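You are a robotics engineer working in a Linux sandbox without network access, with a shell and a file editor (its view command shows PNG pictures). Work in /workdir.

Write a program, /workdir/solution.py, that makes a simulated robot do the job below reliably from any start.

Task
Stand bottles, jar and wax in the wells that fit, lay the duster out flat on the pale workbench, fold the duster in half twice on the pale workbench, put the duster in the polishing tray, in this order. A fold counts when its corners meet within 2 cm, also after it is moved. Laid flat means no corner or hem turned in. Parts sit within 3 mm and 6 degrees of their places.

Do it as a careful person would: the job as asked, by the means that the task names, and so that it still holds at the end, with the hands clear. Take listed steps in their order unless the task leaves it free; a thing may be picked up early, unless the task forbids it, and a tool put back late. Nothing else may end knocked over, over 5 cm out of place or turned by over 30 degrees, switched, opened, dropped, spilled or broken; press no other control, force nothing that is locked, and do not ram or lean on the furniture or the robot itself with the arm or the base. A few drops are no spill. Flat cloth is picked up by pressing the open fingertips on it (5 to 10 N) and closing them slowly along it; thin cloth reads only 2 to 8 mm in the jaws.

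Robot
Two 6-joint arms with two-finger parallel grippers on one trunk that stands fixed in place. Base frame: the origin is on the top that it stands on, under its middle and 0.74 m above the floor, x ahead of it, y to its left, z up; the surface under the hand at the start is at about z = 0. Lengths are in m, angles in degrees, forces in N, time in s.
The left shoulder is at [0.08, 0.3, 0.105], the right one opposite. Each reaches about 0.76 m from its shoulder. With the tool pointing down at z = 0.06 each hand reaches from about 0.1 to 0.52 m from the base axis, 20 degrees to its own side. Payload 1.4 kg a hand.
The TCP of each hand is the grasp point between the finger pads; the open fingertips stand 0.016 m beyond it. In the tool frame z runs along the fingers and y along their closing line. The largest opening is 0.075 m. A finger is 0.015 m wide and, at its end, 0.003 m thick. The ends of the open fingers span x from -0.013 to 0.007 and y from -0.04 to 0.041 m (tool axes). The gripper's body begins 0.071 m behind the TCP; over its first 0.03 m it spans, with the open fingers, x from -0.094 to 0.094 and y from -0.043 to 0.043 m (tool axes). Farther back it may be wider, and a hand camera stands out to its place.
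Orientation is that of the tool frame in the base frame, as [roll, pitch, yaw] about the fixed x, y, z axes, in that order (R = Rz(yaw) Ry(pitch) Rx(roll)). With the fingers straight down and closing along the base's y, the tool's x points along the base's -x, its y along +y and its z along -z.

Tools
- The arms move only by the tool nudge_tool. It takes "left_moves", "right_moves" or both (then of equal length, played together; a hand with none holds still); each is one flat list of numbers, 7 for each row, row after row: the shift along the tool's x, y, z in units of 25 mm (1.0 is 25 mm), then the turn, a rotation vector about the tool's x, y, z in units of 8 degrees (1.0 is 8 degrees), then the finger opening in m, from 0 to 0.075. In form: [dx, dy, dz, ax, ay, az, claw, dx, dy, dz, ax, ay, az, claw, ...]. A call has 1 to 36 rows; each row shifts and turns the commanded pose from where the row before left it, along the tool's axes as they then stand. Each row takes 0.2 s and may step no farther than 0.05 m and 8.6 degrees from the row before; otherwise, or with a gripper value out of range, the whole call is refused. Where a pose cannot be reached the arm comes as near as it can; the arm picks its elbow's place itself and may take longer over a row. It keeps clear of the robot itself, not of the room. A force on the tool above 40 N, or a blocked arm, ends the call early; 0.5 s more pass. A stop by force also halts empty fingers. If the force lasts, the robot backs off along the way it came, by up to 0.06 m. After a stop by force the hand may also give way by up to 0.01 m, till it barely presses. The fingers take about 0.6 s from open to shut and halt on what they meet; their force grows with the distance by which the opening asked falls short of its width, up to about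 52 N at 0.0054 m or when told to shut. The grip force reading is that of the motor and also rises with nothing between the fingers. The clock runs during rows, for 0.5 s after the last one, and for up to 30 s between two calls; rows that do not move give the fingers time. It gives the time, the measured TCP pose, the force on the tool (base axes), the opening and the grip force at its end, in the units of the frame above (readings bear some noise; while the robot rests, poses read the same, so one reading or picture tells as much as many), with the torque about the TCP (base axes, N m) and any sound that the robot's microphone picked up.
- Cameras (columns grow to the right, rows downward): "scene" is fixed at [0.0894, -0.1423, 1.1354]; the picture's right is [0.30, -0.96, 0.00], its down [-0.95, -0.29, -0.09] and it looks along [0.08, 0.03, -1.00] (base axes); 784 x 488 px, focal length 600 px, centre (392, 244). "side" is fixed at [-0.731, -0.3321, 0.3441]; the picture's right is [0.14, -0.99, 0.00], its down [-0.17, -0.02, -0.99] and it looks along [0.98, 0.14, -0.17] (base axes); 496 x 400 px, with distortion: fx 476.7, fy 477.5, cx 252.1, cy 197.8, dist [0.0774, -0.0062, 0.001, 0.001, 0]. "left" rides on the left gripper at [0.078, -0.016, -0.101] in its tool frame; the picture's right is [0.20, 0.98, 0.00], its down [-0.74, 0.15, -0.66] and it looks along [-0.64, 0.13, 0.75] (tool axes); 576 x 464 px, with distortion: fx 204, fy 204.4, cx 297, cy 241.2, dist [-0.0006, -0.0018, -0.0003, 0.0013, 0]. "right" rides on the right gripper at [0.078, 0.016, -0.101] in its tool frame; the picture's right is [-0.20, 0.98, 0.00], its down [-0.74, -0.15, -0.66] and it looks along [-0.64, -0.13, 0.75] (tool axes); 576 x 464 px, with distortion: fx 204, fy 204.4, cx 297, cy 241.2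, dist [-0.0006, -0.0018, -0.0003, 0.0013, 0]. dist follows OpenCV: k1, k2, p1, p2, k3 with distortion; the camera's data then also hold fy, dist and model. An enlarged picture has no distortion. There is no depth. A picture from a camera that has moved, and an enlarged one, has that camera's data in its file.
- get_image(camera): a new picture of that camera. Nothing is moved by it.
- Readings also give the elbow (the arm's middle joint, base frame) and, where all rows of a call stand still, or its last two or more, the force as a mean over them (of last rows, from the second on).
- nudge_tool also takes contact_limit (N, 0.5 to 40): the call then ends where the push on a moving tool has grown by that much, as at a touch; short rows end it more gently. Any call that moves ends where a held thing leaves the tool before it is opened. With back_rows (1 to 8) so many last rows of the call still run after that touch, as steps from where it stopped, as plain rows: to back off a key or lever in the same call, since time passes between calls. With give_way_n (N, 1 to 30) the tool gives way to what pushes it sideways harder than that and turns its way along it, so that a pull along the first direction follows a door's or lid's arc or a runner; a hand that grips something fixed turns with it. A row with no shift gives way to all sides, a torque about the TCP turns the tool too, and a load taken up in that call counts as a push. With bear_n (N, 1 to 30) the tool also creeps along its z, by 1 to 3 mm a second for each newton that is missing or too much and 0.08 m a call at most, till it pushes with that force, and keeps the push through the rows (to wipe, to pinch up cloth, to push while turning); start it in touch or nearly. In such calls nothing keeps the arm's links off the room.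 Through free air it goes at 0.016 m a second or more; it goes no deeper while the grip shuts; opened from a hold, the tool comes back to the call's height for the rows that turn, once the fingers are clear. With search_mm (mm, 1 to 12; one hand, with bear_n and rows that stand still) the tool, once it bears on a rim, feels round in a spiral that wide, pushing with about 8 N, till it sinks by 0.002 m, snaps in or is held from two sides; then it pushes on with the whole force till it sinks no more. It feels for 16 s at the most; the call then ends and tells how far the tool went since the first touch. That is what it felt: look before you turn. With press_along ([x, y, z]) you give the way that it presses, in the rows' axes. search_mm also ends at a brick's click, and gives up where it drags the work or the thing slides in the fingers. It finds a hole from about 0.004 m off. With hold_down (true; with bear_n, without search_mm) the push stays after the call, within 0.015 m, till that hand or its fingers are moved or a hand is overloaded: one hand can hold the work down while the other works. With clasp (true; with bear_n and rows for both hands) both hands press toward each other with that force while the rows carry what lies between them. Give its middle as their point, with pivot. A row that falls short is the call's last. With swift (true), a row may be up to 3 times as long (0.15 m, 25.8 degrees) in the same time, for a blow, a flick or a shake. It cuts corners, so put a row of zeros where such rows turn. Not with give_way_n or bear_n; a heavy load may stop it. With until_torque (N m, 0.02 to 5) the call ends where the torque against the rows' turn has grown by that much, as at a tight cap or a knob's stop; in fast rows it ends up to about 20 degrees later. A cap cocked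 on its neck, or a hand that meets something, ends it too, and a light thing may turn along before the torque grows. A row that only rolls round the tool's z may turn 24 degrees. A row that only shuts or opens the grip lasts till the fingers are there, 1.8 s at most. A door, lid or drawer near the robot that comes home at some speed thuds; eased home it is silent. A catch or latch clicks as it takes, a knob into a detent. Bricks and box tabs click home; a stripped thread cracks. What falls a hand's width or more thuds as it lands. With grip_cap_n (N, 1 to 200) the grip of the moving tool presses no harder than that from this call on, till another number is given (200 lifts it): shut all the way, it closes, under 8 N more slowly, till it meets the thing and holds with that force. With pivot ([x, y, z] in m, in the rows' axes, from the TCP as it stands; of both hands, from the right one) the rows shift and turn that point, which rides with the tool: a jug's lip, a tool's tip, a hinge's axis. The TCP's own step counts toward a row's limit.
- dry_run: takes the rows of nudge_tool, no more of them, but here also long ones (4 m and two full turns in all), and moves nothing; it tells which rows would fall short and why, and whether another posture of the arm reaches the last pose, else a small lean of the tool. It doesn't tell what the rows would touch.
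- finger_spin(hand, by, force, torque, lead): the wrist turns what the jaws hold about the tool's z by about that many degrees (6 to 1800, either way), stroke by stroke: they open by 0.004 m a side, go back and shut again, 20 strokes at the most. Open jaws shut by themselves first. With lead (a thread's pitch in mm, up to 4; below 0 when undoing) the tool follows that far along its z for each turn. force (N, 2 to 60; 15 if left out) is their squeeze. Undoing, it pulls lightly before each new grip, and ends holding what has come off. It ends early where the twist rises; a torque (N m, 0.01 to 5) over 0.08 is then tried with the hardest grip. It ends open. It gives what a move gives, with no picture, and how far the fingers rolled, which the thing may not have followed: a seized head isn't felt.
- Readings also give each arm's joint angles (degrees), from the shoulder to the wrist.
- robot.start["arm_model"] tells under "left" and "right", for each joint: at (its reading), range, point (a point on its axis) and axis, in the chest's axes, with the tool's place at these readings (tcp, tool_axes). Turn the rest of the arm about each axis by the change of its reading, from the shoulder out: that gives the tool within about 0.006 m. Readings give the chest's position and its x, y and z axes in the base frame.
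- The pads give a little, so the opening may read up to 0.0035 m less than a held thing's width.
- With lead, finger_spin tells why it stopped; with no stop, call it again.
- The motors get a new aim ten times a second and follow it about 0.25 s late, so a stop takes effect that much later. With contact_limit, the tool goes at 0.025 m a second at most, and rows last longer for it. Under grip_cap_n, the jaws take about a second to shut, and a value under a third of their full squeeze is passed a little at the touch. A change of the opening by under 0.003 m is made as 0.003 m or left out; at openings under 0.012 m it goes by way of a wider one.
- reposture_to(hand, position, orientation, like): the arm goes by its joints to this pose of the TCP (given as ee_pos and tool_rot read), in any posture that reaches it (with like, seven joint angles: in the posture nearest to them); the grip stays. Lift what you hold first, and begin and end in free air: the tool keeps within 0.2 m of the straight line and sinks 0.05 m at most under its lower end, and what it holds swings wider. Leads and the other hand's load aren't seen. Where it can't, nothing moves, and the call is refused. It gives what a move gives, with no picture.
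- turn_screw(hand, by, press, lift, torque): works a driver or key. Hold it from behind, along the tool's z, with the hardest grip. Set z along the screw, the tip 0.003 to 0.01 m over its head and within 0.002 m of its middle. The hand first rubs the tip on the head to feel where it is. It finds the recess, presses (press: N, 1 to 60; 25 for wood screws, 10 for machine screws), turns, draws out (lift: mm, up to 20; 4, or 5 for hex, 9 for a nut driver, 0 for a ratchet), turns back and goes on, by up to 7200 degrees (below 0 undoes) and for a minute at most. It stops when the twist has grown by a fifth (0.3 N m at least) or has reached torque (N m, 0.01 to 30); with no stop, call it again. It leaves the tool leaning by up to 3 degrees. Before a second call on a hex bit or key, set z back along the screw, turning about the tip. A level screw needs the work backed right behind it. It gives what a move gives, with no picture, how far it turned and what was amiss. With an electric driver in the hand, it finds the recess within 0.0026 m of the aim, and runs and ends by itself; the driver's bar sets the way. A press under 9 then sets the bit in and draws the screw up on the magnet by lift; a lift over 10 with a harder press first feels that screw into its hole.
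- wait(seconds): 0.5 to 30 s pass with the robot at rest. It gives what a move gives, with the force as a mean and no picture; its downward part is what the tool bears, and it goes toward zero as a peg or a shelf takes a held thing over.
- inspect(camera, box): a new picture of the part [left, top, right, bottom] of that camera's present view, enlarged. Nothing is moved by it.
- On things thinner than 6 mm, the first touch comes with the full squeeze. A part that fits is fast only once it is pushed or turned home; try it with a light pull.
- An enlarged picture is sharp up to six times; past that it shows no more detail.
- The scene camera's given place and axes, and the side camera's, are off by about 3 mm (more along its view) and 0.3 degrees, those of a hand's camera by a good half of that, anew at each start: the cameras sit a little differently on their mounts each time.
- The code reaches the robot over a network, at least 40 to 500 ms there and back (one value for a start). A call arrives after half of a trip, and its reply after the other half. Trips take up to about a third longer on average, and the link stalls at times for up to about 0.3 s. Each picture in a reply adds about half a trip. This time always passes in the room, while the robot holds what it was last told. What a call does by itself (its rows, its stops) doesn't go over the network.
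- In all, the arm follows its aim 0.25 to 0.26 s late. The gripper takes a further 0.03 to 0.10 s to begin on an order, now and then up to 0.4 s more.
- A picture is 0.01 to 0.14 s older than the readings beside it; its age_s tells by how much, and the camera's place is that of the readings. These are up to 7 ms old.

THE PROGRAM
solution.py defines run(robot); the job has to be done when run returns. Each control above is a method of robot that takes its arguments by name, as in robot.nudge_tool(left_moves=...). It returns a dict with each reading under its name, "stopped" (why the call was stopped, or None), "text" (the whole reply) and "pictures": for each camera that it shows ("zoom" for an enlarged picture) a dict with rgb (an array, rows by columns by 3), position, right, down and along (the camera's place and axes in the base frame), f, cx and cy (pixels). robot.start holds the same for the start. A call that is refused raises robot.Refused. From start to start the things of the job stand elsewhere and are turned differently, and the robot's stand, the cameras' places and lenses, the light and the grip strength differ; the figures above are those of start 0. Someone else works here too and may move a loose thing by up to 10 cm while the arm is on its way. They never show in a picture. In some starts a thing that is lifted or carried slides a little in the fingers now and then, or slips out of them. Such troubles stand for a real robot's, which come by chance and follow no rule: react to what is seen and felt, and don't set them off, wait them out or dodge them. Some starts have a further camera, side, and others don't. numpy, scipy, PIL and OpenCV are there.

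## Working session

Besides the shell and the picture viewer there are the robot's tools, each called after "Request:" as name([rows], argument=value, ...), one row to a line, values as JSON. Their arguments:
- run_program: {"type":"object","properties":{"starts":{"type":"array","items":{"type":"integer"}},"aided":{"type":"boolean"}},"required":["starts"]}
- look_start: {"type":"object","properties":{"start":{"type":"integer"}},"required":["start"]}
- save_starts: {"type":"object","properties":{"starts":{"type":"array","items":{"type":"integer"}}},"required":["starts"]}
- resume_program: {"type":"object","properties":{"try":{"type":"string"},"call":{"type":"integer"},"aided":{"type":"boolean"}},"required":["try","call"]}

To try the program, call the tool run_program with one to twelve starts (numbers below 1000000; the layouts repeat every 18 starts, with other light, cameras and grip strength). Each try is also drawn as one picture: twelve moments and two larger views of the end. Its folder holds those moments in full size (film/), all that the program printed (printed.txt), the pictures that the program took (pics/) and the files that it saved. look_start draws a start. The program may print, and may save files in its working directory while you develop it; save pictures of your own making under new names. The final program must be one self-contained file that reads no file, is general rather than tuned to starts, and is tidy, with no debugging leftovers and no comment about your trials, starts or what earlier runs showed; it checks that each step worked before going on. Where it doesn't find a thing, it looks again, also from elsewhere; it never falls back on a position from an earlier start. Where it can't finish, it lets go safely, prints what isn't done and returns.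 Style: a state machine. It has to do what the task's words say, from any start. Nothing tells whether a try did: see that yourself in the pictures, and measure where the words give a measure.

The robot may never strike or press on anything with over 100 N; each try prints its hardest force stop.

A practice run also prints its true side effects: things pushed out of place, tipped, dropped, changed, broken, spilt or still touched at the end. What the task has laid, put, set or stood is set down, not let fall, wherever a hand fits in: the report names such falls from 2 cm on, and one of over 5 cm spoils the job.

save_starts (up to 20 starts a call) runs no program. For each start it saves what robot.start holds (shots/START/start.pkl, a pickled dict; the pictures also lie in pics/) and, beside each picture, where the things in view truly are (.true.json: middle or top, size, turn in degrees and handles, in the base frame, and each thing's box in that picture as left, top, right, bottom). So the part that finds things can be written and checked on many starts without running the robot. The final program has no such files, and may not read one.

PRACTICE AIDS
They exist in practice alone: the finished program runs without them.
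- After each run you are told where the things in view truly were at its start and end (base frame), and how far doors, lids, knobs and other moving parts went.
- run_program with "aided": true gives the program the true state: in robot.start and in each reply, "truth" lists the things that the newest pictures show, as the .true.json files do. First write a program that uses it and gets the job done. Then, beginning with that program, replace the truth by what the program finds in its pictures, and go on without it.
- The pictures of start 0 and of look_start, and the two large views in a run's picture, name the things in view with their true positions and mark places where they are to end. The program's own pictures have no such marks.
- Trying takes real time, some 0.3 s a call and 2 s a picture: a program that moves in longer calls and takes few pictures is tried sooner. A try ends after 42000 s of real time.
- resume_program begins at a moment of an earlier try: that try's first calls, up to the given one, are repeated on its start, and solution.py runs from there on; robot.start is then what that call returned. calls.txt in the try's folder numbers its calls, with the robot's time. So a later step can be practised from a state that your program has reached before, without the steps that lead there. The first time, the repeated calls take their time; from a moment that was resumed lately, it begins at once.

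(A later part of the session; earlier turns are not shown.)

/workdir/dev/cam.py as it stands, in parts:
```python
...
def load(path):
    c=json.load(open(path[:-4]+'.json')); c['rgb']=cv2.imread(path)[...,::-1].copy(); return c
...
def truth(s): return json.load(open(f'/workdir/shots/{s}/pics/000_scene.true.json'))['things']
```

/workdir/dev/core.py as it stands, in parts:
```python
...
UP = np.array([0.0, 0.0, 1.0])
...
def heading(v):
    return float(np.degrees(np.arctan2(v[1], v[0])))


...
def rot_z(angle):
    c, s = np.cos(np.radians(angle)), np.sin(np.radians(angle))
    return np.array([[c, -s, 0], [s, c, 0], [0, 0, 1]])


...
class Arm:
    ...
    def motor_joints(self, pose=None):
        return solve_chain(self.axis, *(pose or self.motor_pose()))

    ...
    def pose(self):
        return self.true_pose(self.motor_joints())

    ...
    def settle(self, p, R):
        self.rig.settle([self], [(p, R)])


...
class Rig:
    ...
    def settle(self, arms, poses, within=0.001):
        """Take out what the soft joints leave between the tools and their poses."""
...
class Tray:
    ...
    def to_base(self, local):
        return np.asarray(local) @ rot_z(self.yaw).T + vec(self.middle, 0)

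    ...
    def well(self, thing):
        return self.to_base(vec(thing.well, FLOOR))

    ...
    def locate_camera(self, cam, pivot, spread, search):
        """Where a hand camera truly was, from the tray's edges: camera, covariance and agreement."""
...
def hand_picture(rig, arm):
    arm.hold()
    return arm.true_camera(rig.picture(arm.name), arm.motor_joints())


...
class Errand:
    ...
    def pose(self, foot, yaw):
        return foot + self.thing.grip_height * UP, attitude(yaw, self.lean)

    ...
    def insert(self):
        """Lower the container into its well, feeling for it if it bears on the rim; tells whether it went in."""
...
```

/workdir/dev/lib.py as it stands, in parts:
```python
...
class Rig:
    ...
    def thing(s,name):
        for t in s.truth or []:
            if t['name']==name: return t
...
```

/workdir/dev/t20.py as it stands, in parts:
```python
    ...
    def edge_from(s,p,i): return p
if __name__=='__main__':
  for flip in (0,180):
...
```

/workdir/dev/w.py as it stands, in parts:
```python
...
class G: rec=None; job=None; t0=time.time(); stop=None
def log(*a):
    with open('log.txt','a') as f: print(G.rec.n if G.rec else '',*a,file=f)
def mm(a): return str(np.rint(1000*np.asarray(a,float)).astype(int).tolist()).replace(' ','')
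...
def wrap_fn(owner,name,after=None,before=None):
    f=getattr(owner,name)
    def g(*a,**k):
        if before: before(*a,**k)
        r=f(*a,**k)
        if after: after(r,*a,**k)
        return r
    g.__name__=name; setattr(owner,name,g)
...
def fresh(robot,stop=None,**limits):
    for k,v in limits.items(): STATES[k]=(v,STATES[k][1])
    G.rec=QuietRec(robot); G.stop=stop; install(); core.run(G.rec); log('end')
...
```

View /workdir/view/m.png

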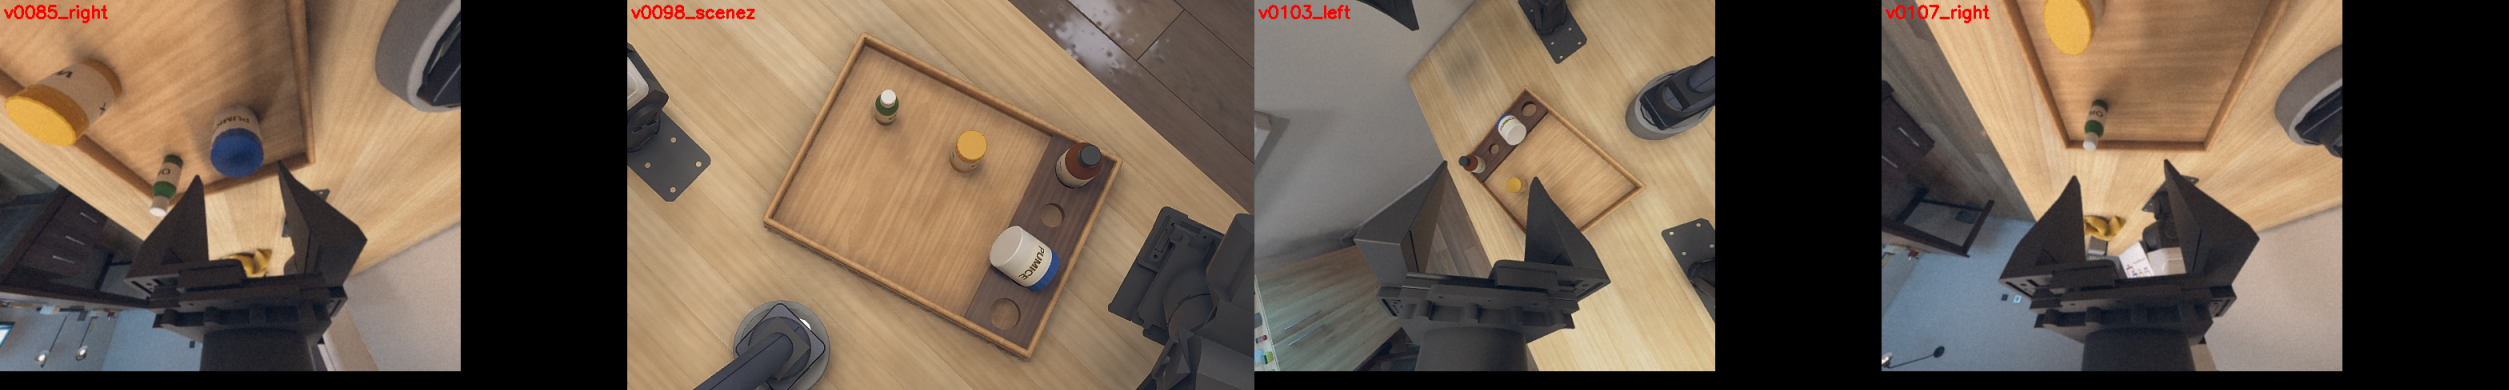

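```bash
cd /workdir; cat > solution.py <<'EOF'
import sys; sys.path.insert(0,'/workdir/dev')
import w; from w import *
def snap(e,tag):
    cam=hand_picture(e.room.rig,e.arm); t=[v for k,v in G.rec.truth.items() if k==e.thing.name]
    pickle.dump((tag,e.thing.name,e.arm.name,e.lean,cam,e.arm.pose(),e.arm.motor_joints(),G.rec.truth,e.room.tray,e.arm.errors),open(f's{G.rec.n:04d}.pkl','wb'))
    log('  snap',tag,mm(e.arm.pose()[0]),t and mm(t[0].get('middle',t[0].get('centre',[0]))))
def run(robot):
    core.GRIP_FORCE=45
    wrap_fn(Errand,'take',lambda r,e:snap(e,'grip'))
    def pre(e):
        p,R=e.pose(e.room.tray.well(e.thing),e.yaws[1]); e.arm.settle(p+0.021*UP,R); snap(e,'over')
    wrap_fn(Errand,'insert',lambda r,e:snap(e,'in'),pre)
    w.fresh(robot,stop='park_tray',stand_containers=8)
EOF
python3 - <<'EOF'
import json,glob
print(json.load(open(glob.glob('/workdir/runs/085_start1/v0085*json')[0]))['truth'][:3])
EOF
```

```text
[{'name': 'polishing tray', 'centre': [0.242, -0.007, 0.014], 'size': [0.24, 0.32, 0.028], 'yaw': -164.0, 'tilt': 0, 'foot_top_z': [0.0, 0.028]}, {'name': 'shellac bottle', 'centre': [0.357, -0.095, 0.054], 'size': [0.039, 0.039, 0.095], 'yaw': -169.0, 'tilt': 0, 'foot_top_z': [0.006, 0.101]}, {'name': 'oil bottle', 'centre': [0.263, 0.098, 0.046], 'size': [0.025, 0.025, 0.08], 'yaw': -164.0, 'tilt': 0, 'foot_top_z': [0.006, 0.086]}]
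```

Request:
run_program(starts=[0,1,2,4,5,6,7,8,10,12,13,17], aided=true)

```text
start 0: the program ran to its end; ended at 265 s after 164 calls; force stops 0; side effects: none; picture: runs/093_start0/film.png
truly, at the start (base frame, m): polishing tray middle [0.227, -0.056, 0.014], turned 86.0 degrees; shellac bottle middle [0.216, 0.0, 0.054], turned 86.0 degrees; oil bottle middle [0.318, -0.113, 0.046], turned 86.0 degrees; pumice jar middle [0.315, -0.017, 0.034], turned 86.0 degrees; wax stick middle [0.219, -0.101, 0.044], turned 86.0 degrees; duster middle [0.281, -0.543, 0.02], its own corners [[0.243, -0.427, 0.001], [0.34, -0.489, 0.001], [0.264, -0.643, 0.001], [0.31, -0.592, 0.065]], 23% lying open; pale workbench top [0.34, -0.345, 0.0], turned 90.0 degrees; polishing tray top [0.263, -0.059, 0.006], turned 86.0 degrees; bass port middle [0.415, -0.25, -0.301], turned -90.0 degrees; tweeter middle [0.415, -0.325, -0.311], turned -90.0 degrees; woofer middle [0.415, -0.41, -0.303], turned -90.0 degrees
truly, at the end (base frame, m): polishing tray middle [0.227, -0.056, 0.014], turned 86.0 degrees; shellac bottle middle [0.105, -0.132, 0.054], turned 73.0 degrees; oil bottle middle [0.109, -0.078, 0.046], turned 105.0 degrees; pumice jar middle [0.113, -0.017, 0.034], turned 16.0 degrees; wax stick middle [0.116, 0.041, 0.044], turned 62.0 degrees; duster middle [0.281, -0.543, 0.02], its own corners [[0.243, -0.427, 0.001], [0.34, -0.489, 0.001], [0.264, -0.643, 0.001], [0.31, -0.592, 0.065]], 23% lying open; pale workbench top [0.34, -0.345, 0.0], turned 90.0 degrees; polishing tray top [0.263, -0.059, 0.006], turned 86.0 degrees

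start 1: the program ran to its end; ended at 254 s after 179 calls; force stops 0; side effects: none; picture: runs/093_start1/film.png
truly, at the start (base frame, m): polishing tray middle [0.242, -0.007, 0.014], turned -164.0 degrees; shellac bottle middle [0.193, -0.037, 0.054], turned -164.0 degrees; oil bottle middle [0.263, 0.098, 0.046], turned -164.0 degrees; pumice jar middle [0.175, 0.061, 0.034], turned -164.0 degrees; wax stick middle [0.286, 0.0, 0.044], turned -164.0 degrees; duster middle [0.223, 0.576, 0.02], its own corners [[0.174, 0.469, 0.001], [0.145, 0.593, 0.001], [0.358, 0.639, 0.002], [0.277, 0.607, 0.062]], 25% lying open; pale workbench top [0.06, 0.345, 0.0], turned -90.0 degrees; polishing tray top [0.232, 0.027, 0.006], turned -164.0 degrees
truly, at the end (base frame, m): polishing tray middle [0.242, -0.007, 0.014], turned -164.0 degrees; shellac bottle middle [0.356, -0.096, 0.054], turned -173.0 degrees; oil bottle middle [0.263, 0.098, 0.046], turned -164.0 degrees; pumice jar middle [0.246, -0.128, 0.034], turned -163.0 degrees; wax stick middle [0.19, -0.145, 0.044], turned -171.0 degrees; duster middle [0.223, 0.576, 0.02], its own corners [[0.174, 0.469, 0.001], [0.145, 0.593, 0.001], [0.358, 0.639, 0.002], [0.277, 0.607, 0.062]], 25% lying open; pale workbench top [0.06, 0.345, 0.0], turned -90.0 degrees; polishing tray top [0.232, 0.027, 0.006], turned -164.0 degrees
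stand_containers: the oil bottle is not where it was
stand_containers: the oil bottle is not where it was
stand_containers: the oil bottle is not where it was
stand_containers: the oil bottle is not where it was
stand_containers: the oil bottle is not where it was
Not finished: the containers are not all in their wells

start 2: the program ran to its end; ended at 323 s after 174 calls; force stops 0; side effects: none; picture: runs/093_start2/film.png
truly, at the start (base frame, m): polishing tray middle [0.345, 0.061, 0.014], turned 158.0 degrees; shellac bottle middle [0.289, 0.067, 0.054], turned 158.0 degrees; oil bottle middle [0.427, 0.131, 0.046], turned 158.0 degrees; pumice jar middle [0.335, 0.157, 0.034], turned 158.0 degrees; wax stick middle [0.385, 0.04, 0.044], turned 158.0 degrees; duster middle [0.304, 0.62, 0.022], its own corners [[0.247, 0.5, 0.001], [0.229, 0.632, 0.001], [0.359, 0.69, 0.001], [0.407, 0.646, 0.056]], 25% lying open; pale workbench top [0.16, 0.345, 0.0], turned -90.0 degrees; polishing tray top [0.359, 0.095, 0.006], turned 158.0 degrees
truly, at the end (base frame, m): polishing tray middle [0.346, 0.061, 0.014], turned 158.0 degrees; shellac bottle middle [0.382, -0.079, 0.054], turned 154.0 degrees; oil bottle middle [0.33, -0.059, 0.046], turned 161.0 degrees; pumice jar middle [0.275, -0.036, 0.034], turned 168.0 degrees; wax stick middle [0.22, -0.015, 0.044], turned 166.0 degrees; duster middle [0.304, 0.62, 0.022], its own corners [[0.247, 0.5, 0.001], [0.229, 0.632, 0.001], [0.359, 0.69, 0.001], [0.407, 0.646, 0.056]], 25% lying open; pale workbench top [0.16, 0.345, 0.0], turned -90.0 degrees; polishing tray top [0.359, 0.095, 0.006], turned 158.0 degrees

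start 4: the program ran to its end; ended at 357 s after 233 calls; force stops 0; side effects: none; picture: runs/093_start4/film.png
truly, at the start (base frame, m): polishing tray middle [0.382, 0.024, 0.014], turned -172.0 degrees; shellac bottle middle [0.33, 0.001, 0.054], turned -172.0 degrees; oil bottle middle [0.417, 0.125, 0.046], turned -172.0 degrees; pumice jar middle [0.325, 0.101, 0.034], turned -172.0 degrees; wax stick middle [0.427, 0.025, 0.044], turned -172.0 degrees; duster middle [0.226, 0.581, 0.02], its own corners [[0.245, 0.476, 0.001], [0.156, 0.554, 0.001], [0.193, 0.681, 0.023], [0.217, 0.659, 0.017]], 20% lying open; pale workbench top [0.16, 0.345, 0.0], turned -90.0 degrees; polishing tray top [0.376, 0.059, 0.006], turned -172.0 degrees
truly, at the end (base frame, m): polishing tray middle [0.376, -0.013, 0.014], turned -169.0 degrees; shellac bottle middle [0.481, -0.112, 0.054], turned -175.0 degrees; oil bottle middle [0.407, 0.09, 0.046], turned -169.0 degrees; pumice jar middle [0.313, 0.094, 0.031], turned -125.0 degrees; wax stick middle [0.421, -0.009, 0.044], turned -169.0 degrees; duster middle [0.226, 0.581, 0.02], its own corners [[0.245, 0.476, 0.001], [0.156, 0.554, 0.001], [0.193, 0.681, 0.023], [0.217, 0.659, 0.017]], 20% lying open; pale workbench top [0.16, 0.345, 0.0], turned -90.0 degrees; polishing tray top [0.369, 0.022, 0.006], turned -169.0 degrees
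stand_containers: the pumice jar did not go into its well
stand_containers: the pumice jar is not where it was
stand_containers: the pumice jar is not where it was
stand_containers: the pumice jar is not where it was
stand_containers: the pumice jar is not where it was
stand_containers: the pumice jar is not where it was
stand_containers: the pumice jar is not where it was
Not finished: the containers are not all in their wells

start 5: the program ran to its end; ended at 309 s after 173 calls; force stops 0; side effects: none; picture: runs/093_start5/film.png
truly, at the start (base frame, m): polishing tray middle [0.342, -0.052, 0.014], turned 177.0 degrees; shellac bottle middle [0.287, -0.064, 0.054], turned 177.0 degrees; oil bottle middle [0.397, 0.041, 0.046], turned 177.0 degrees; pumice jar middle [0.301, 0.035, 0.034], turned 177.0 degrees; wax stick middle [0.387, -0.059, 0.044], turned 177.0 degrees; duster middle [0.132, 0.553, 0.02], its own corners [[0.182, 0.432, 0.001], [0.074, 0.513, 0.001], [0.16, 0.686, 0.022], [0.083, 0.605, 0.042]], 22% lying open; pale workbench top [0.11, 0.295, 0.0], turned -90.0 degrees; polishing tray top [0.344, -0.016, 0.006], turned 177.0 degrees; yellow plug middle [0.335, 0.703, 0.007], turned 90.0 degrees
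truly, at the end (base frame, m): polishing tray middle [0.342, -0.052, 0.014], turned 177.0 degrees; shellac bottle middle [0.421, -0.171, 0.054], turned 166.0 degrees; oil bottle middle [0.366, -0.17, 0.046], turned 148.0 degrees; pumice jar middle [0.306, -0.167, 0.034], turned 174.0 degrees; wax stick middle [0.249, -0.164, 0.044], turned 140.0 degrees; duster middle [0.132, 0.553, 0.02], its own corners [[0.182, 0.432, 0.001], [0.074, 0.513, 0.001], [0.16, 0.686, 0.022], [0.083, 0.605, 0.042]], 22% lying open; pale workbench top [0.11, 0.295, 0.0], turned -90.0 degrees; polishing tray top [0.344, -0.016, 0.006], turned 177.0 degrees

start 6: the program ran to its end; ended at 215 s after 164 calls; force stops 0; side effects: none; picture: runs/093_start6/film.png
truly, at the start (base frame, m): polishing tray middle [0.365, -0.103, 0.014], turned 77.0 degrees; shellac bottle middle [0.363, -0.046, 0.054], turned 77.0 degrees; oil bottle middle [0.446, -0.173, 0.046], turned 77.0 degrees; pumice jar middle [0.458, -0.078, 0.034], turned 77.0 degrees; wax stick middle [0.35, -0.145, 0.044], turned 77.0 degrees; duster middle [0.23, 0.628, 0.024], its own corners [[0.275, 0.529, 0.001], [0.164, 0.594, 0.005], [0.222, 0.714, 0.027], [0.201, 0.671, 0.034]], 19% lying open; pale workbench top [0.16, 0.345, 0.0], turned -90.0 degrees; polishing tray top [0.4, -0.111, 0.006], turned 77.0 degrees
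truly, at the end (base frame, m): polishing tray middle [0.365, -0.103, 0.014], turned 77.0 degrees; shellac bottle middle [0.232, -0.159, 0.054], turned 76.0 degrees; oil bottle middle [0.245, -0.106, 0.046], turned 112.0 degrees; pumice jar middle [0.257, -0.047, 0.034], turned 77.0 degrees; wax stick middle [0.272, 0.011, 0.044], turned 82.0 degrees; duster middle [0.23, 0.628, 0.024], its own corners [[0.275, 0.529, 0.001], [0.164, 0.594, 0.005], [0.222, 0.714, 0.027], [0.201, 0.671, 0.034]], 19% lying open; pale workbench top [0.16, 0.345, 0.0], turned -90.0 degrees; polishing tray top [0.4, -0.111, 0.006], turned 77.0 degrees

start 7: the program ran to its end; ended at 253 s after 179 calls; force stops 0; side effects: none; picture: runs/093_start7/film.png
truly, at the start (base frame, m): polishing tray middle [0.379, -0.026, 0.014], turned -93.0 degrees; shellac bottle middle [0.391, -0.082, 0.054], turned -93.0 degrees; oil bottle middle [0.287, 0.028, 0.046], turned -93.0 degrees; pumice jar middle [0.292, -0.067, 0.034], turned -93.0 degrees; wax stick middle [0.386, 0.019, 0.044], turned -93.0 degrees; duster middle [0.313, 0.556, 0.023], its own corners [[0.363, 0.456, 0.001], [0.258, 0.538, 0.006], [0.25, 0.647, 0.049], [0.256, 0.535, 0.06]], 19% lying open; pale workbench top [0.21, 0.295, 0.0], turned -90.0 degrees; polishing tray top [0.343, -0.024, 0.006], turned -93.0 degrees; yellow plug middle [0.435, 0.703, 0.007], turned 90.0 degrees
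truly, at the end (base frame, m): polishing tray middle [0.429, -0.019, 0.014], turned -98.0 degrees; shellac bottle middle [0.557, 0.048, 0.054], turned -92.0 degrees; oil bottle middle [0.342, 0.043, 0.046], turned -98.0 degrees; pumice jar middle [0.541, -0.064, 0.034], turned -99.0 degrees; wax stick middle [0.533, -0.124, 0.044], turned -153.0 degrees; duster middle [0.313, 0.556, 0.023], its own corners [[0.363, 0.456, 0.001], [0.258, 0.538, 0.006], [0.25, 0.647, 0.049], [0.256, 0.535, 0.06]], 19% lying open; pale workbench top [0.21, 0.295, 0.0], turned -90.0 degrees; polishing tray top [0.394, -0.014, 0.006], turned -98.0 degrees
stand_containers: the shellac bottle did not go into its well
stand_containers: no container can be taken to its well
stand_containers: no container can be taken to its well
stand_containers: no container can be taken to its well
stand_containers: no container can be taken to its well
Not finished: the containers are not all in their wells

start 8: the program ran to its end; ended at 250 s after 162 calls; force stops 0; side effects: none; picture: runs/093_start8/film.png
truly, at the start (base frame, m): polishing tray middle [0.322, 0.097, 0.014], turned -117.0 degrees; shellac bottle middle [0.311, 0.041, 0.054], turned -117.0 degrees; oil bottle middle [0.259, 0.184, 0.046], turned -117.0 degrees; pumice jar middle [0.226, 0.095, 0.034], turned -117.0 degrees; wax stick middle [0.347, 0.135, 0.044], turned -117.0 degrees; duster middle [0.328, 0.651, 0.022], its own corners [[0.31, 0.525, 0.001], [0.247, 0.637, 0.001], [0.338, 0.711, 0.001], [0.434, 0.707, 0.001]], 26% lying open; polishing tray top [0.29, 0.113, 0.006], turned -117.0 degrees
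truly, at the end (base frame, m): polishing tray middle [0.322, 0.097, 0.014], turned -117.0 degrees; shellac bottle middle [0.465, 0.121, 0.054], turned -117.0 degrees; oil bottle middle [0.44, 0.072, 0.046], turned -155.0 degrees; pumice jar middle [0.414, 0.018, 0.034], turned -112.0 degrees; wax stick middle [0.387, -0.034, 0.044], turned -125.0 degrees; duster middle [0.328, 0.651, 0.022], its own corners [[0.31, 0.525, 0.001], [0.247, 0.637, 0.001], [0.338, 0.711, 0.001], [0.434, 0.707, 0.001]], 26% lying open; pale workbench top [0.16, 0.345, 0.0], turned -90.0 degrees; polishing tray top [0.29, 0.113, 0.006], turned -117.0 degrees

start 10: the program ran to its end; ended at 227 s after 169 calls; force stops 0; side effects: none; picture: runs/093_start10/film.png
truly, at the start (base frame, m): polishing tray middle [0.34, -0.131, 0.014], turned -15.0 degrees; shellac bottle middle [0.397, -0.131, 0.054], turned -15.0 degrees; oil bottle middle [0.267, -0.209, 0.046], turned -15.0 degrees; pumice jar middle [0.361, -0.225, 0.034], turned -15.0 degrees; wax stick middle [0.298, -0.114, 0.044], turned -15.0 degrees; duster middle [0.305, 0.626, 0.022], its own corners [[0.29, 0.507, 0.001], [0.225, 0.631, 0.001], [0.325, 0.679, 0.001], [0.389, 0.606, 0.001]], 23% lying open; pale workbench top [0.16, 0.345, 0.0], turned -90.0 degrees; polishing tray top [0.331, -0.166, 0.006], turned -15.0 degrees
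truly, at the end (base frame, m): polishing tray middle [0.34, -0.131, 0.014], turned -15.0 degrees; shellac bottle middle [0.29, 0.005, 0.054], turned 3.0 degrees; oil bottle middle [0.342, -0.011, 0.046], turned -31.0 degrees; pumice jar middle [0.399, -0.026, 0.034], turned -13.0 degrees; wax stick middle [0.458, -0.042, 0.044], turned -20.0 degrees; duster middle [0.305, 0.626, 0.022], its own corners [[0.29, 0.507, 0.001], [0.225, 0.631, 0.001], [0.325, 0.679, 0.001], [0.389, 0.606, 0.001]], 23% lying open; pale workbench top [0.16, 0.345, 0.0], turned -90.0 degrees; polishing tray top [0.331, -0.166, 0.006], turned -15.0 degrees

start 12: the program ran to its end; ended at 205 s after 164 calls; force stops 0; side effects: none; picture: runs/093_start12/film.png
truly, at the start (base frame, m): polishing tray middle [0.242, -0.015, 0.014], turned 0.0 degrees; shellac bottle middle [0.297, 0.0, 0.054], turned 0.0 degrees; oil bottle middle [0.192, -0.11, 0.046], turned 0.0 degrees; pumice jar middle [0.287, -0.1, 0.034], turned 0.0 degrees; wax stick middle [0.197, -0.01, 0.044], turned 0.0 degrees; duster middle [0.27, -0.635, 0.028], its own corners [[0.221, -0.529, 0.001], [0.327, -0.607, 0.001], [0.314, -0.7, 0.039], [0.323, -0.667, 0.064]], 19% lying open; pale workbench top [0.34, -0.345, 0.0], turned 90.0 degrees; polishing tray top [0.242, -0.051, 0.006], turned 0.0 degrees
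truly, at the end (base frame, m): polishing tray middle [0.242, -0.015, 0.014], turned 0.0 degrees; shellac bottle middle [0.158, 0.102, 0.054], turned -1.0 degrees; oil bottle middle [0.213, 0.102, 0.046], turned 43.0 degrees; pumice jar middle [0.273, 0.101, 0.034], turned 5.0 degrees; wax stick middle [0.332, 0.101, 0.044], turned 0.0 degrees; duster middle [0.27, -0.635, 0.028], its own corners [[0.221, -0.529, 0.001], [0.327, -0.607, 0.001], [0.314, -0.7, 0.039], [0.323, -0.667, 0.064]], 19% lying open; pale workbench top [0.34, -0.345, 0.0], turned 90.0 degrees; polishing tray top [0.242, -0.051, 0.006], turned 0.0 degrees

start 13: the program ran to its end; ended at 229 s after 167 calls; force stops 0; side effects: none; picture: runs/093_start13/film.png
truly, at the start (base frame, m): polishing tray middle [0.319, -0.051, 0.014], turned -93.0 degrees; shellac bottle middle [0.332, -0.107, 0.054], turned -93.0 degrees; oil bottle middle [0.227, 0.003, 0.046], turned -93.0 degrees; pumice jar middle [0.232, -0.092, 0.034], turned -93.0 degrees; wax stick middle [0.327, -0.007, 0.044], turned -93.0 degrees; duster middle [0.276, 0.694, 0.048], its own corners [[0.322, 0.587, 0.001], [0.221, 0.667, 0.001], [0.313, 0.812, 0.096], [0.267, 0.699, 0.119]], 21% lying open; pale workbench top [0.16, 0.395, 0.0], turned -90.0 degrees; polishing tray top [0.283, -0.05, 0.006], turned -93.0 degrees
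truly, at the end (base frame, m): polishing tray middle [0.32, -0.051, 0.014], turned -93.0 degrees; shellac bottle middle [0.441, 0.028, 0.054], turned -87.0 degrees; oil bottle middle [0.437, -0.027, 0.046], turned -95.0 degrees; pumice jar middle [0.435, -0.087, 0.034], turned -91.0 degrees; wax stick middle [0.432, -0.147, 0.044], turned -88.0 degrees; duster middle [0.276, 0.694, 0.048], its own corners [[0.322, 0.587, 0.001], [0.221, 0.667, 0.001], [0.313, 0.812, 0.096], [0.267, 0.699, 0.119]], 21% lying open; pale workbench top [0.16, 0.395, 0.0], turned -90.0 degrees; polishing tray top [0.284, -0.05, 0.006], turned -93.0 degrees

start 17: the program ran to its end; ended at 234 s after 163 calls; force stops 0; side effects: none; picture: runs/093_start17/film.png
truly, at the start (base frame, m): polishing tray middle [0.389, -0.059, 0.014], turned 31.0 degrees; shellac bottle middle [0.429, -0.018, 0.054], turned 31.0 degrees; oil bottle middle [0.395, -0.166, 0.046], turned 31.0 degrees; pumice jar middle [0.471, -0.109, 0.034], turned 31.0 degrees; wax stick middle [0.348, -0.078, 0.044], turned 31.0 degrees; duster middle [0.325, 0.448, 0.021], its own corners [[0.29, 0.336, 0.001], [0.265, 0.458, 0.001], [0.436, 0.491, 0.001], [0.313, 0.522, 0.028]], 21% lying open; pale workbench top [0.21, 0.245, 0.0], turned -90.0 degrees; polishing tray top [0.408, -0.09, 0.006], turned 31.0 degrees; yellow plug middle [0.435, 0.653, 0.007], turned 90.0 degrees; yellow lead middle [0.526, 0.68, 0.003]; yellow plug middle [0.435, 0.707, 0.007], turned 90.0 degrees
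truly, at the end (base frame, m): polishing tray middle [0.389, -0.059, 0.014], turned 31.0 degrees; shellac bottle middle [0.257, -0.001, 0.054], turned 29.0 degrees; oil bottle middle [0.303, 0.026, 0.046], turned 32.0 degrees; pumice jar middle [0.355, 0.056, 0.034], turned 33.0 degrees; wax stick middle [0.406, 0.086, 0.044], turned 29.0 degrees; duster middle [0.325, 0.448, 0.021], its own corners [[0.29, 0.336, 0.001], [0.265, 0.458, 0.001], [0.436, 0.491, 0.001], [0.313, 0.522, 0.028]], 21% lying open; pale workbench top [0.21, 0.245, 0.0], turned -90.0 degrees; polishing tray top [0.408, -0.09, 0.006], turned 31.0 degrees; yellow plug middle [0.435, 0.653, 0.007], turned 90.0 degrees
```

```bash
cd /workdir; for s in 0 1 2 4 5 6 7 8 10 12 13 17; do echo "-- $s"; grep -E "insert|errand|!|XX| top " runs/093_start$s/log.txt | sed -E 's/stopped in row ([0-9]+) \((left|right) hand\): the force on the tool changed.*/stop\1/; s/ \| stopped in row.*//; s/the (left|right) tool went since the first touch: /went/; s/ bottle| stick|pumice |errand //g; s/ < .*//; s/Setback//; s/insert //; s/ +/ /g' | head -32 | cut -d' ' -f2- | tr '\n' ';' | cut -c1-900; echo; done
```

```text
-- 0
shellac left 24 [ -92. -107.] 2;top [-1,2] 0.72;True [0,0,-1] 0.0367;jar right 0 [138. 72.] 2;top [2,-2] 0.97;True [1,1,0] 0.0476;wax left 12 [-68. -93.] 3;top [-1,1] 0.58;! stop3;! went[-0.0041, -0.0017, -0.0142];True [-5,-1,2] 0.0308;oil right 12 [66. 85.] 2;top [-2,-1] 0.89;True [0,1,1] 0.0241;

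-- 1
shellac right 12 [40. 35.] 2;top [0,1] 0.81;True [0,-1,-2] 0.0364;jar right 12 [19. 20.] 2;top [1,2] 0.81;True [-1,0,-2] 0.0481;wax right 12 [30. 20.] 3;top [2,1] 0.83;True [-1,0,-1] 0.0304;oil right 24 [40. 15.] 2;top [5,3] 0.64;XX ('the oil is not where it was');oil right 24 [40. 15.] 2;top [-1,0] 0.31;XX ('the oil is not where it was');oil right 24 [40. 15.] 2;top [4,3] 0.53;XX ('the oil is not where it was');oil right 24 [40. 15.] 2;top [4,3] 0.44;XX ('the oil is not where it was');oil right 24 [40. 15.] 2;top [5,4] 0.44;XX ('the oil is not where it was');

-- 2
shellac left 24 [-45. -49.] 2;top [-1,0] 0.78;True [-1,0,-1] 0.0367;jar left 12 [-28. -27.] 2;top [-1,-1] 0.75;! stop4;! went[0.0011, 0.0017, 0.0012];True [2,3,0] 0.0478;wax left 12 [-31. -25.] 3;top [0,1] 0.75;! stop4;! went[-0.0051, 0.0027, -0.0144];True [-5,3,-2] 0.0307;oil left 24 [-25. -23.] 2;top [1,-1] 0.64;! stop4;! went[-0.0041, -0.0005, -0.0147];True [-6,0,-2] 0.0239;

-- 4
shellac right 24 [49. 44.] 2;top [0,0] 0.89;True [-1,0,-1] 0.0363;jar left 24 [-36. -37.] 2;top [-4,1] 0.72;! stop4;! went[-0.0064, -0.0028, -0.0006];! went[0.0009, 0.0012, -0.0004];False [-1,-2,11] 0.0476;! stop6;XX ('the jar did not go into its well');top [-1,0] 0.86;top [0,0] 0.89;top [0,-1] 0.97;top [0,0] 0.06;top [0,0] 0.97;top [1,1] 0.97;jar right 24 [40. 38.] 2;top [2,0] 0.06;XX ('the jar is not where it was');top [-1,0] 0.69;top [0,0] 0.81;top [0,0] 0.06;top [1,1] 0.92;top [0,0] 0.92;jar right 24 [40. 38.] 2;top [-5,0] 0.06;XX ('the jar is not where it was');top [-2,-1] 0.61;top [1,0] 0.78;top [0,0] 0.03;top [1,0] 0.83;

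-- 5
shellac right 12 [31. 20.] 2;top [1,1] 0.92;True [0,0,-1] 0.036;jar right 12 [77. 73.] 2;top [1,2] 0.92;True [0,0,-3] 0.0474;wax right 12 [37. -1.] 3;top [2,0] 0.69;True [1,-1,-3] 0.0308;oil right 24 [23. 1.] 2;top [4,0] 0.36;! stop4;! went[-0.005, -0.0019, -0.0035];! went[0.0017, 0.0018, 0.0];True [-3,3,-5] 0.0239;

-- 6
shellac right 12 [40. 39.] 2;top [-1,-1] 0.86;True [0,1,-1] 0.0362;jar right 12 [29. 29.] 2;top [3,-2] 0.78;! stop4;! went[-0.0031, -0.0013, -0.0139];True [-4,-1,-4] 0.0481;wax right 12 [28. 33.] 3;top [0,-1] 0.78;True [-1,0,-1] 0.031;oil right 12 [40. 76.] 2;top [1,-1] 0.81;True [0,0,-2] 0.0238;

-- 7
shellac left 36 [-35. -30.] 2;top [0,-1] 0.67;! stop4;! went[0.0022, 0.0034, 0.0003];! went[-0.0039, 0.0115, 0.0002];False [-1,15,11] 0.0361;! stop4;XX ('the shellac did not go into its well');shellac left 36 [-27. -28.] 2;top [2,-1] 0.81;True [-1,0,-3] 0.0369;jar right 36 [41. 40.] 2;top [-3,-1] 0.58;True [1,0,0] 0.0478;wax right 36 [79. 65.] 3;top [-1,-4] 0.64;True [0,-1,-1] 0.0307;XX ('no container can be taken to its well');XX ('no container can be taken to its well');XX ('no container can be taken to its well');XX ('no container can be taken to its well');

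-- 8
shellac left 12 [-23. -24.] 2;top [-3,0] 0.78;True [0,0,-2] 0.0366;jar left 12 [-50. -46.] 2;top [-3,1] 0.81;True [0,0,0] 0.048;wax left 24 [-67. -75.] 3;top [-3,2] 0.78;True [-1,-1,-1] 0.0308;oil left 24 [-59. -98.] 2;top [-2,2] 0.64;True [0,1,-2] 0.0236;

-- 10
shellac right 12 [34. 52.] 2;top [-2,-1] 1.00;! stop4;! went[0.0038, 0.0048, -0.0145];True [2,4,2] 0.0368;jar right 12 [36. 38.] 2;top [-2,-4] 0.69;! stop4;! went[-0.0006, 0.002, -0.0146];True [-1,1,1] 0.0478;wax right 24 [30. 25.] 3;top [-2,-2] 0.61;True [0,0,-1] 0.0311;oil right 24 [ 1. -15.] 2;top [-3,-2] 0.69;True [0,0,1] 0.0237;

-- 12
shellac left 12 [-52. -56.] 2;top [-1,1] 0.97;True [-1,-1,3] 0.0364;jar right 12 [57. 62.] 2;top [-2,-2] 0.75;True [-1,0,1] 0.0476;wax left 12 [-44. -43.] 3;top [0,0] 0.81;True [-1,0,-1] 0.0311;oil left 24 [-42. 0.] 2;top [2,0] 0.67;True [1,0,-2] 0.0238;

-- 13
shellac left 24 [-57. -51.] 2;top [-1,1] 0.78;True [-1,0,-3] 0.0362;jar right 12 [21. 22.] 2;top [-2,-2] 0.83;! stop3;! went[0.0026, 0.0013, -0.0138];True [3,2,2] 0.048;wax right 24 [71. 75.] 3;top [-2,0] 0.75;True [-1,-1,-1] 0.0307;oil left 24 [-76. -79.] 2;top [-2,0] 0.75;True [-1,-1,-1] 0.0237;

-- 17
shellac left 24 [-41. -43.] 2;top [1,1] 0.78;True [1,1,-1] 0.0367;jar right 24 [63. 66.] 2;top [-1,-2] 0.89;! stop4;! went[-0.0018, 0.0015, -0.0138];True [-2,1,-1] 0.0475;wax left 24 [-8. -9.] 3;top [2,0] 0.72;! stop4;True [-1,-1,4] 0.0308;oil right 12 [38. 39.] 2;top [-2,-2] 0.64;True [-2,2,-2] 0.0238;
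```

```bash
cd /workdir; cat > dev/t24.py <<'EOF'
from w import *
def snaps(run='093'):
    for d in sorted(glob.glob(f'/workdir/runs/{run}_start*'),key=lambda d:int(d.split('start')[1])):
        S=[pickle.load(open(f,'rb')) for f in sorted(glob.glob(d+'/s0*.pkl'))]
        for k in range(len(S)-2):
            if [s[0] for s in S[k:k+3]]==['grip','over','in']: yield int(d.split('start')[1]),S[k:k+3]
if __name__=='__main__':
    ims=[]
    for n,(s,T) in enumerate(snaps()):
        if n in(2,8,11,13,16,22):
            ims.append(np.vstack([cv2.putText(t[4]['rgb'][:360,60:540,::-1].copy(),f'{s} {t[0]} {t[1]} {t[3]}',(5,20),0,0.6,(0,0,255),2) for t in T[:2]]))
    cv2.imwrite('/workdir/view/m.png',np.vstack([np.hstack(ims[:3]),np.hstack(ims[3:])]))
EOF
dev/py dev/t24.py
```

```text
(no output)
```

View /workdir/view/m.png

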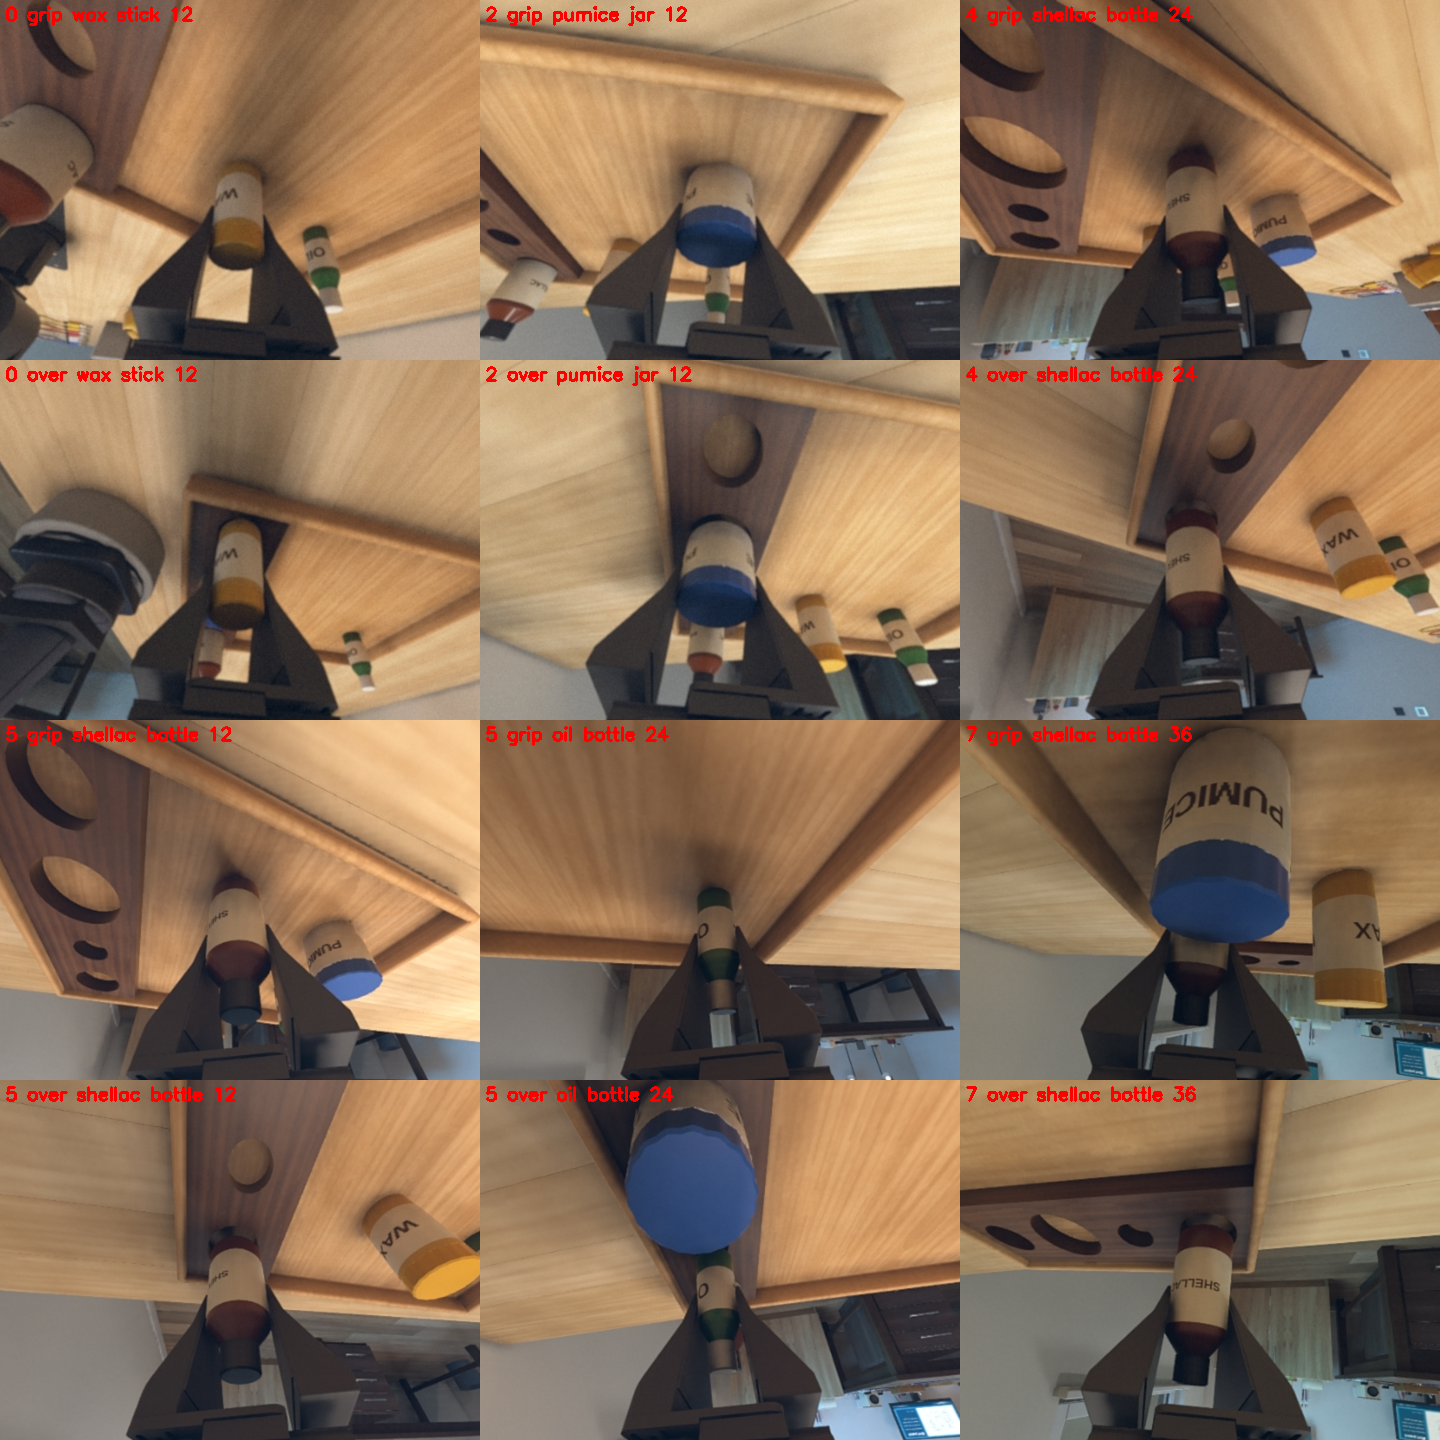

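```bash
cd /workdir; cat > dev/t25.py <<'EOF'
from t24 import *
def true_local(tr,name):
    T=tr['polishing tray']; return (np.array(tr[name]['centre'])-vec(T['centre'][:2],0))@rot_z(T['yaw'])
def located(s,foot,spread):
    tag,name,an,lean,cam,pose,q,tr,tray,err=s; thing=[t for t in tray.containers if t.name==name][0]; thing.foot=foot
    seen,cov,ag=tray.locate_camera(cam,pose[0]+0.1*UP,spread,False); return seen,cov,ag
def axes(c): return np.column_stack([c['right'],c['down'],c['along']])
if __name__=='__main__':
  E=[]
  for s,(A,B,C) in snaps():
    name=A[1]; tray=B[8]; thing=[t for t in tray.containers if t.name==name][0]; Rt=rot_z(tray.yaw)
    tA=[t for t in A[8].containers if t.name==name][0]; foot0=tA.foot.copy()
    true=(Rt@(true_local(B[7],name)-vec(thing.well,0)))[:2]; yaw=heading(B[5][1][:,1])-90; Ry=rot_z(yaw)[:2,:2]
    tg=A[8].to_base(true_local(A[7],name)); eg=(tg-A[5][0])[:2]@rot_z(heading(A[5][1][:,1])-90)[:2,:2]
    sp=vec([4]*3,[0.6]*3); sa,ca,aa=located(A,foot0,sp); sb,cb,ab=located(B,tray.well(thing)+0.021*UP,sp)
    da,db=sa['position']-A[4]['position'],sb['position']-B[4]['position']
    # scene foot, moved onto the closing plane
    y=A[5][1][:,1]; model=B[5][0]+B[5][1]@A[5][1].T@(foot0-y*((foot0-A[5][0])@y)-A[5][0])
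    def true_tcp(S,seen): return seen['position']+axes(seen)@axes(S[4]).T@(S[5][0]-S[4]['position'])
    pa,pb=true_tcp(A,sa),true_tcp(B,sb); f=foot0-y*((foot0-pa)@y)
    pred=(sb['position']+axes(sb)@axes(sa).T@(f-sa['position'])-tray.well(thing))[:2]
    m=(model-tray.well(thing))[:2]; E.append((true@Ry,(true-m)@Ry,(true-pred)@Ry))
    print(s,name[:3],A[2][0],A[3],'grip',mm(eg),'true',mm(true@Ry),'tilt',B[7][name]['tilt'],'model',mm(m@Ry),'pred',mm(pred@Ry),'ag %.2f %.2f'%(aa,ab),mm(pa-A[5][0]),mm(pb-B[5][0]))
  print(1000*np.sqrt(np.mean(np.square(E),0)))
EOF
dev/py dev/t25.py
```

```text
0 she l 24 grip [0,1] true [-2,-1] tilt 1 model [-1,0] pred [-4,-1] ag 0.60 0.56 [1,0,-1] [1,3,0]
0 pum r 0 grip [0,-1] true [-1,1] tilt 0 model [-1,0] pred [0,0] ag 0.78 0.76 [2,-1,0] [0,0,1]
0 wax l 12 grip [-1,0] true [-2,1] tilt 1 model [-1,0] pred [-3,1] ag 0.59 0.62 [0,-1,-2] [2,2,0]
0 oil r 12 grip [1,0] true [0,1] tilt 1 model [0,0] pred [-1,0] ag 0.68 0.59 [-1,-1,1] [1,-2,2]
1 she r 12 grip [-1,-2] true [0,0] tilt 0 model [-1,0] pred [-3,1] ag 0.60 0.62 [1,0,-2] [-1,0,2]
1 pum r 12 grip [-1,-2] true [0,-1] tilt 0 model [-1,0] pred [-2,0] ag 0.77 0.62 [2,-1,-5] [0,1,0]
1 wax r 12 grip [0,-1] true [1,-2] tilt 1 model [-1,0] pred [-2,0] ag 0.67 0.63 [2,0,-2] [0,0,1]
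2 she l 24 grip [2,0] true [1,2] tilt 0 model [-1,0] pred [-2,2] ag 0.68 0.46 [2,0,0] [1,1,2]
2 pum l 12 grip [1,-1] true [2,0] tilt 0 model [0,0] pred [-1,1] ag 0.68 0.63 [0,-1,-1] [1,1,-1]
2 wax l 12 grip [2,0] true [3,0] tilt 0 model [0,0] pred [1,2] ag 0.62 0.66 [1,-1,0] [2,2,-2]
2 oil l 24 grip [1,-1] true [5,1] tilt 0 model [0,-1] pred [0,0] ag 0.50 0.70 [1,-1,0] [1,2,2]
4 she r 24 grip [0,-2] true [0,-1] tilt 0 model [-1,0] pred [-2,0] ag 0.52 0.56 [1,1,-2] [0,-1,0]
4 pum l 24 grip [1,-1] true [-38,32] tilt 50 model [5,-4] pred [6,-5] ag 0.47 0.20 [1,-1,1] [1,-2,1]
5 she r 12 grip [-1,-1] true [2,0] tilt 1 model [2,-1] pred [1,0] ag 0.62 0.61 [0,0,-4] [-1,-1,0]
5 pum r 12 grip [-2,-1] true [-1,0] tilt 0 model [-1,1] pred [-1,0] ag 0.00 0.72 [0,0,0] [1,0,-1]
5 wax r 12 grip [0,0] true [0,0] tilt 1 model [-1,0] pred [-2,1] ag 0.68 0.71 [1,0,-4] [0,1,1]
5 oil r 24 grip [1,-1] true [2,0] tilt 0 model [0,1] pred [1,0] ag 0.00 0.94 [0,0,0] [1,0,0]
6 she r 12 grip [-2,1] true [-2,1] tilt 0 model [-1,-1] pred [-3,0] ag 0.65 0.59 [0,1,-1] [-1,1,3]
6 pum r 12 grip [0,2] true [2,1] tilt 1 model [1,0] pred [1,1] ag 0.00 0.70 [0,0,0] [-1,1,1]
6 wax r 12 grip [0,1] true [1,1] tilt 1 model [1,0] pred [2,0] ag 0.83 0.54 [0,1,0] [1,2,-2]
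6 oil r 12 grip [-1,1] true [0,0] tilt 0 model [0,0] pred [0,-1] ag 0.78 0.57 [-1,2,-2] [1,0,2]
7 she l 36 grip [2,0] true [-46,-30] tilt 0 model [-1,1] pred [-2,1] ag 0.00 0.15 [0,0,0] [0,0,-1]
7 she l 36 grip [2,-1] true [3,0] tilt 1 model [0,0] pred [1,0] ag 0.00 0.70 [0,0,0] [1,-1,-1]
7 pum r 36 grip [-1,-1] true [0,0] tilt 0 model [0,0] pred [-1,1] ag 0.62 0.59 [2,-1,1] [0,1,0]
7 wax r 36 grip [-2,-2] true [1,-1] tilt 0 model [0,-1] pred [9,-1] ag 0.57 0.75 [11,-3,-1] [2,7,-7]
8 she l 12 grip [2,2] true [-1,0] tilt 1 model [-1,0] pred [-7,1] ag 0.55 0.81 [8,-1,0] [1,0,0]
8 pum l 12 grip [3,0] true [1,3] tilt 0 model [1,0] pred [0,2] ag 0.47 0.66 [1,0,1] [2,1,-1]
8 wax l 24 grip [0,1] true [1,4] tilt 0 model [1,0] pred [-3,4] ag 0.60 0.70 [4,-1,1] [3,2,0]
8 oil l 24 grip [1,0] true [-1,0] tilt 1 model [-1,-1] pred [-4,-2] ag 0.56 0.51 [3,-2,2] [0,0,1]
10 she r 12 grip [-1,0] true [-1,-1] tilt 1 model [-1,0] pred [-3,-3] ag 0.50 0.65 [2,1,-1] [1,0,-2]
10 pum r 12 grip [0,0] true [0,-2] tilt 1 model [0,0] pred [-1,1] ag 0.48 0.77 [1,7,16] [1,-1,1]
10 wax r 24 grip [1,1] true [2,-1] tilt 0 model [1,0] pred [0,1] ag 0.59 0.00 [1,0,2] [0,0,0]
10 oil r 24 grip [0,2] true [2,2] tilt 0 model [0,1] pred [-1,1] ag 0.68 0.71 [2,3,3] [1,-1,1]
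12 she l 12 grip [0,1] true [0,2] tilt 1 model [1,0] pred [0,2] ag 0.66 0.65 [0,-1,-1] [2,1,2]
12 pum r 12 grip [3,-1] true [1,0] tilt 1 model [-1,1] pred [-1,-1] ag 0.82 0.75 [1,1,1] [2,0,-1]
12 wax l 12 grip [1,2] true [1,1] tilt 0 model [0,0] pred [-1,0] ag 0.70 0.60 [2,0,-1] [-1,0,3]
12 oil l 24 grip [-1,2] true [0,1] tilt 0 model [-1,0] pred [-1,0] ag 0.00 0.63 [0,0,0] [1,0,1]
13 she l 24 grip [2,1] true [2,2] tilt 0 model [2,1] pred [2,1] ag 0.77 0.64 [2,1,-2] [1,0,0]
13 pum r 12 grip [-1,-1] true [-1,1] tilt 1 model [-1,0] pred [-3,2] ag 0.72 0.67 [3,6,6] [0,1,-1]
13 wax r 24 grip [-1,0] true [-1,-2] tilt 0 model [1,0] pred [-11,0] ag 0.66 0.73 [13,12,-8] [1,3,-6]
13 oil l 24 grip [0,0] true [0,-1] tilt 0 model [-1,0] pred [0,-2] ag 0.65 0.73 [1,0,1] [-1,-2,1]
17 she l 24 grip [-1,-1] true [-3,1] tilt 1 model [-1,1] pred [-3,0] ag 0.65 0.69 [0,-1,-2] [0,1,1]
17 pum r 24 grip [-1,0] true [-1,-2] tilt 1 model [-1,0] pred [-2,-2] ag 0.72 0.65 [0,2,0] [1,0,1]
17 wax l 24 grip [0,0] true [1,1] tilt 0 model [0,0] pred [1,2] ag 0.75 0.48 [1,1,-3] [3,1,0]
17 oil r 12 grip [-1,1] true [0,0] tilt 0 model [0,0] pred [-1,-1] ag 0.81 0.51 [0,3,1] [2,-1,3]
[[9.041 6.592]
 [9.447 7.143]
 [9.737 7.183]]
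```

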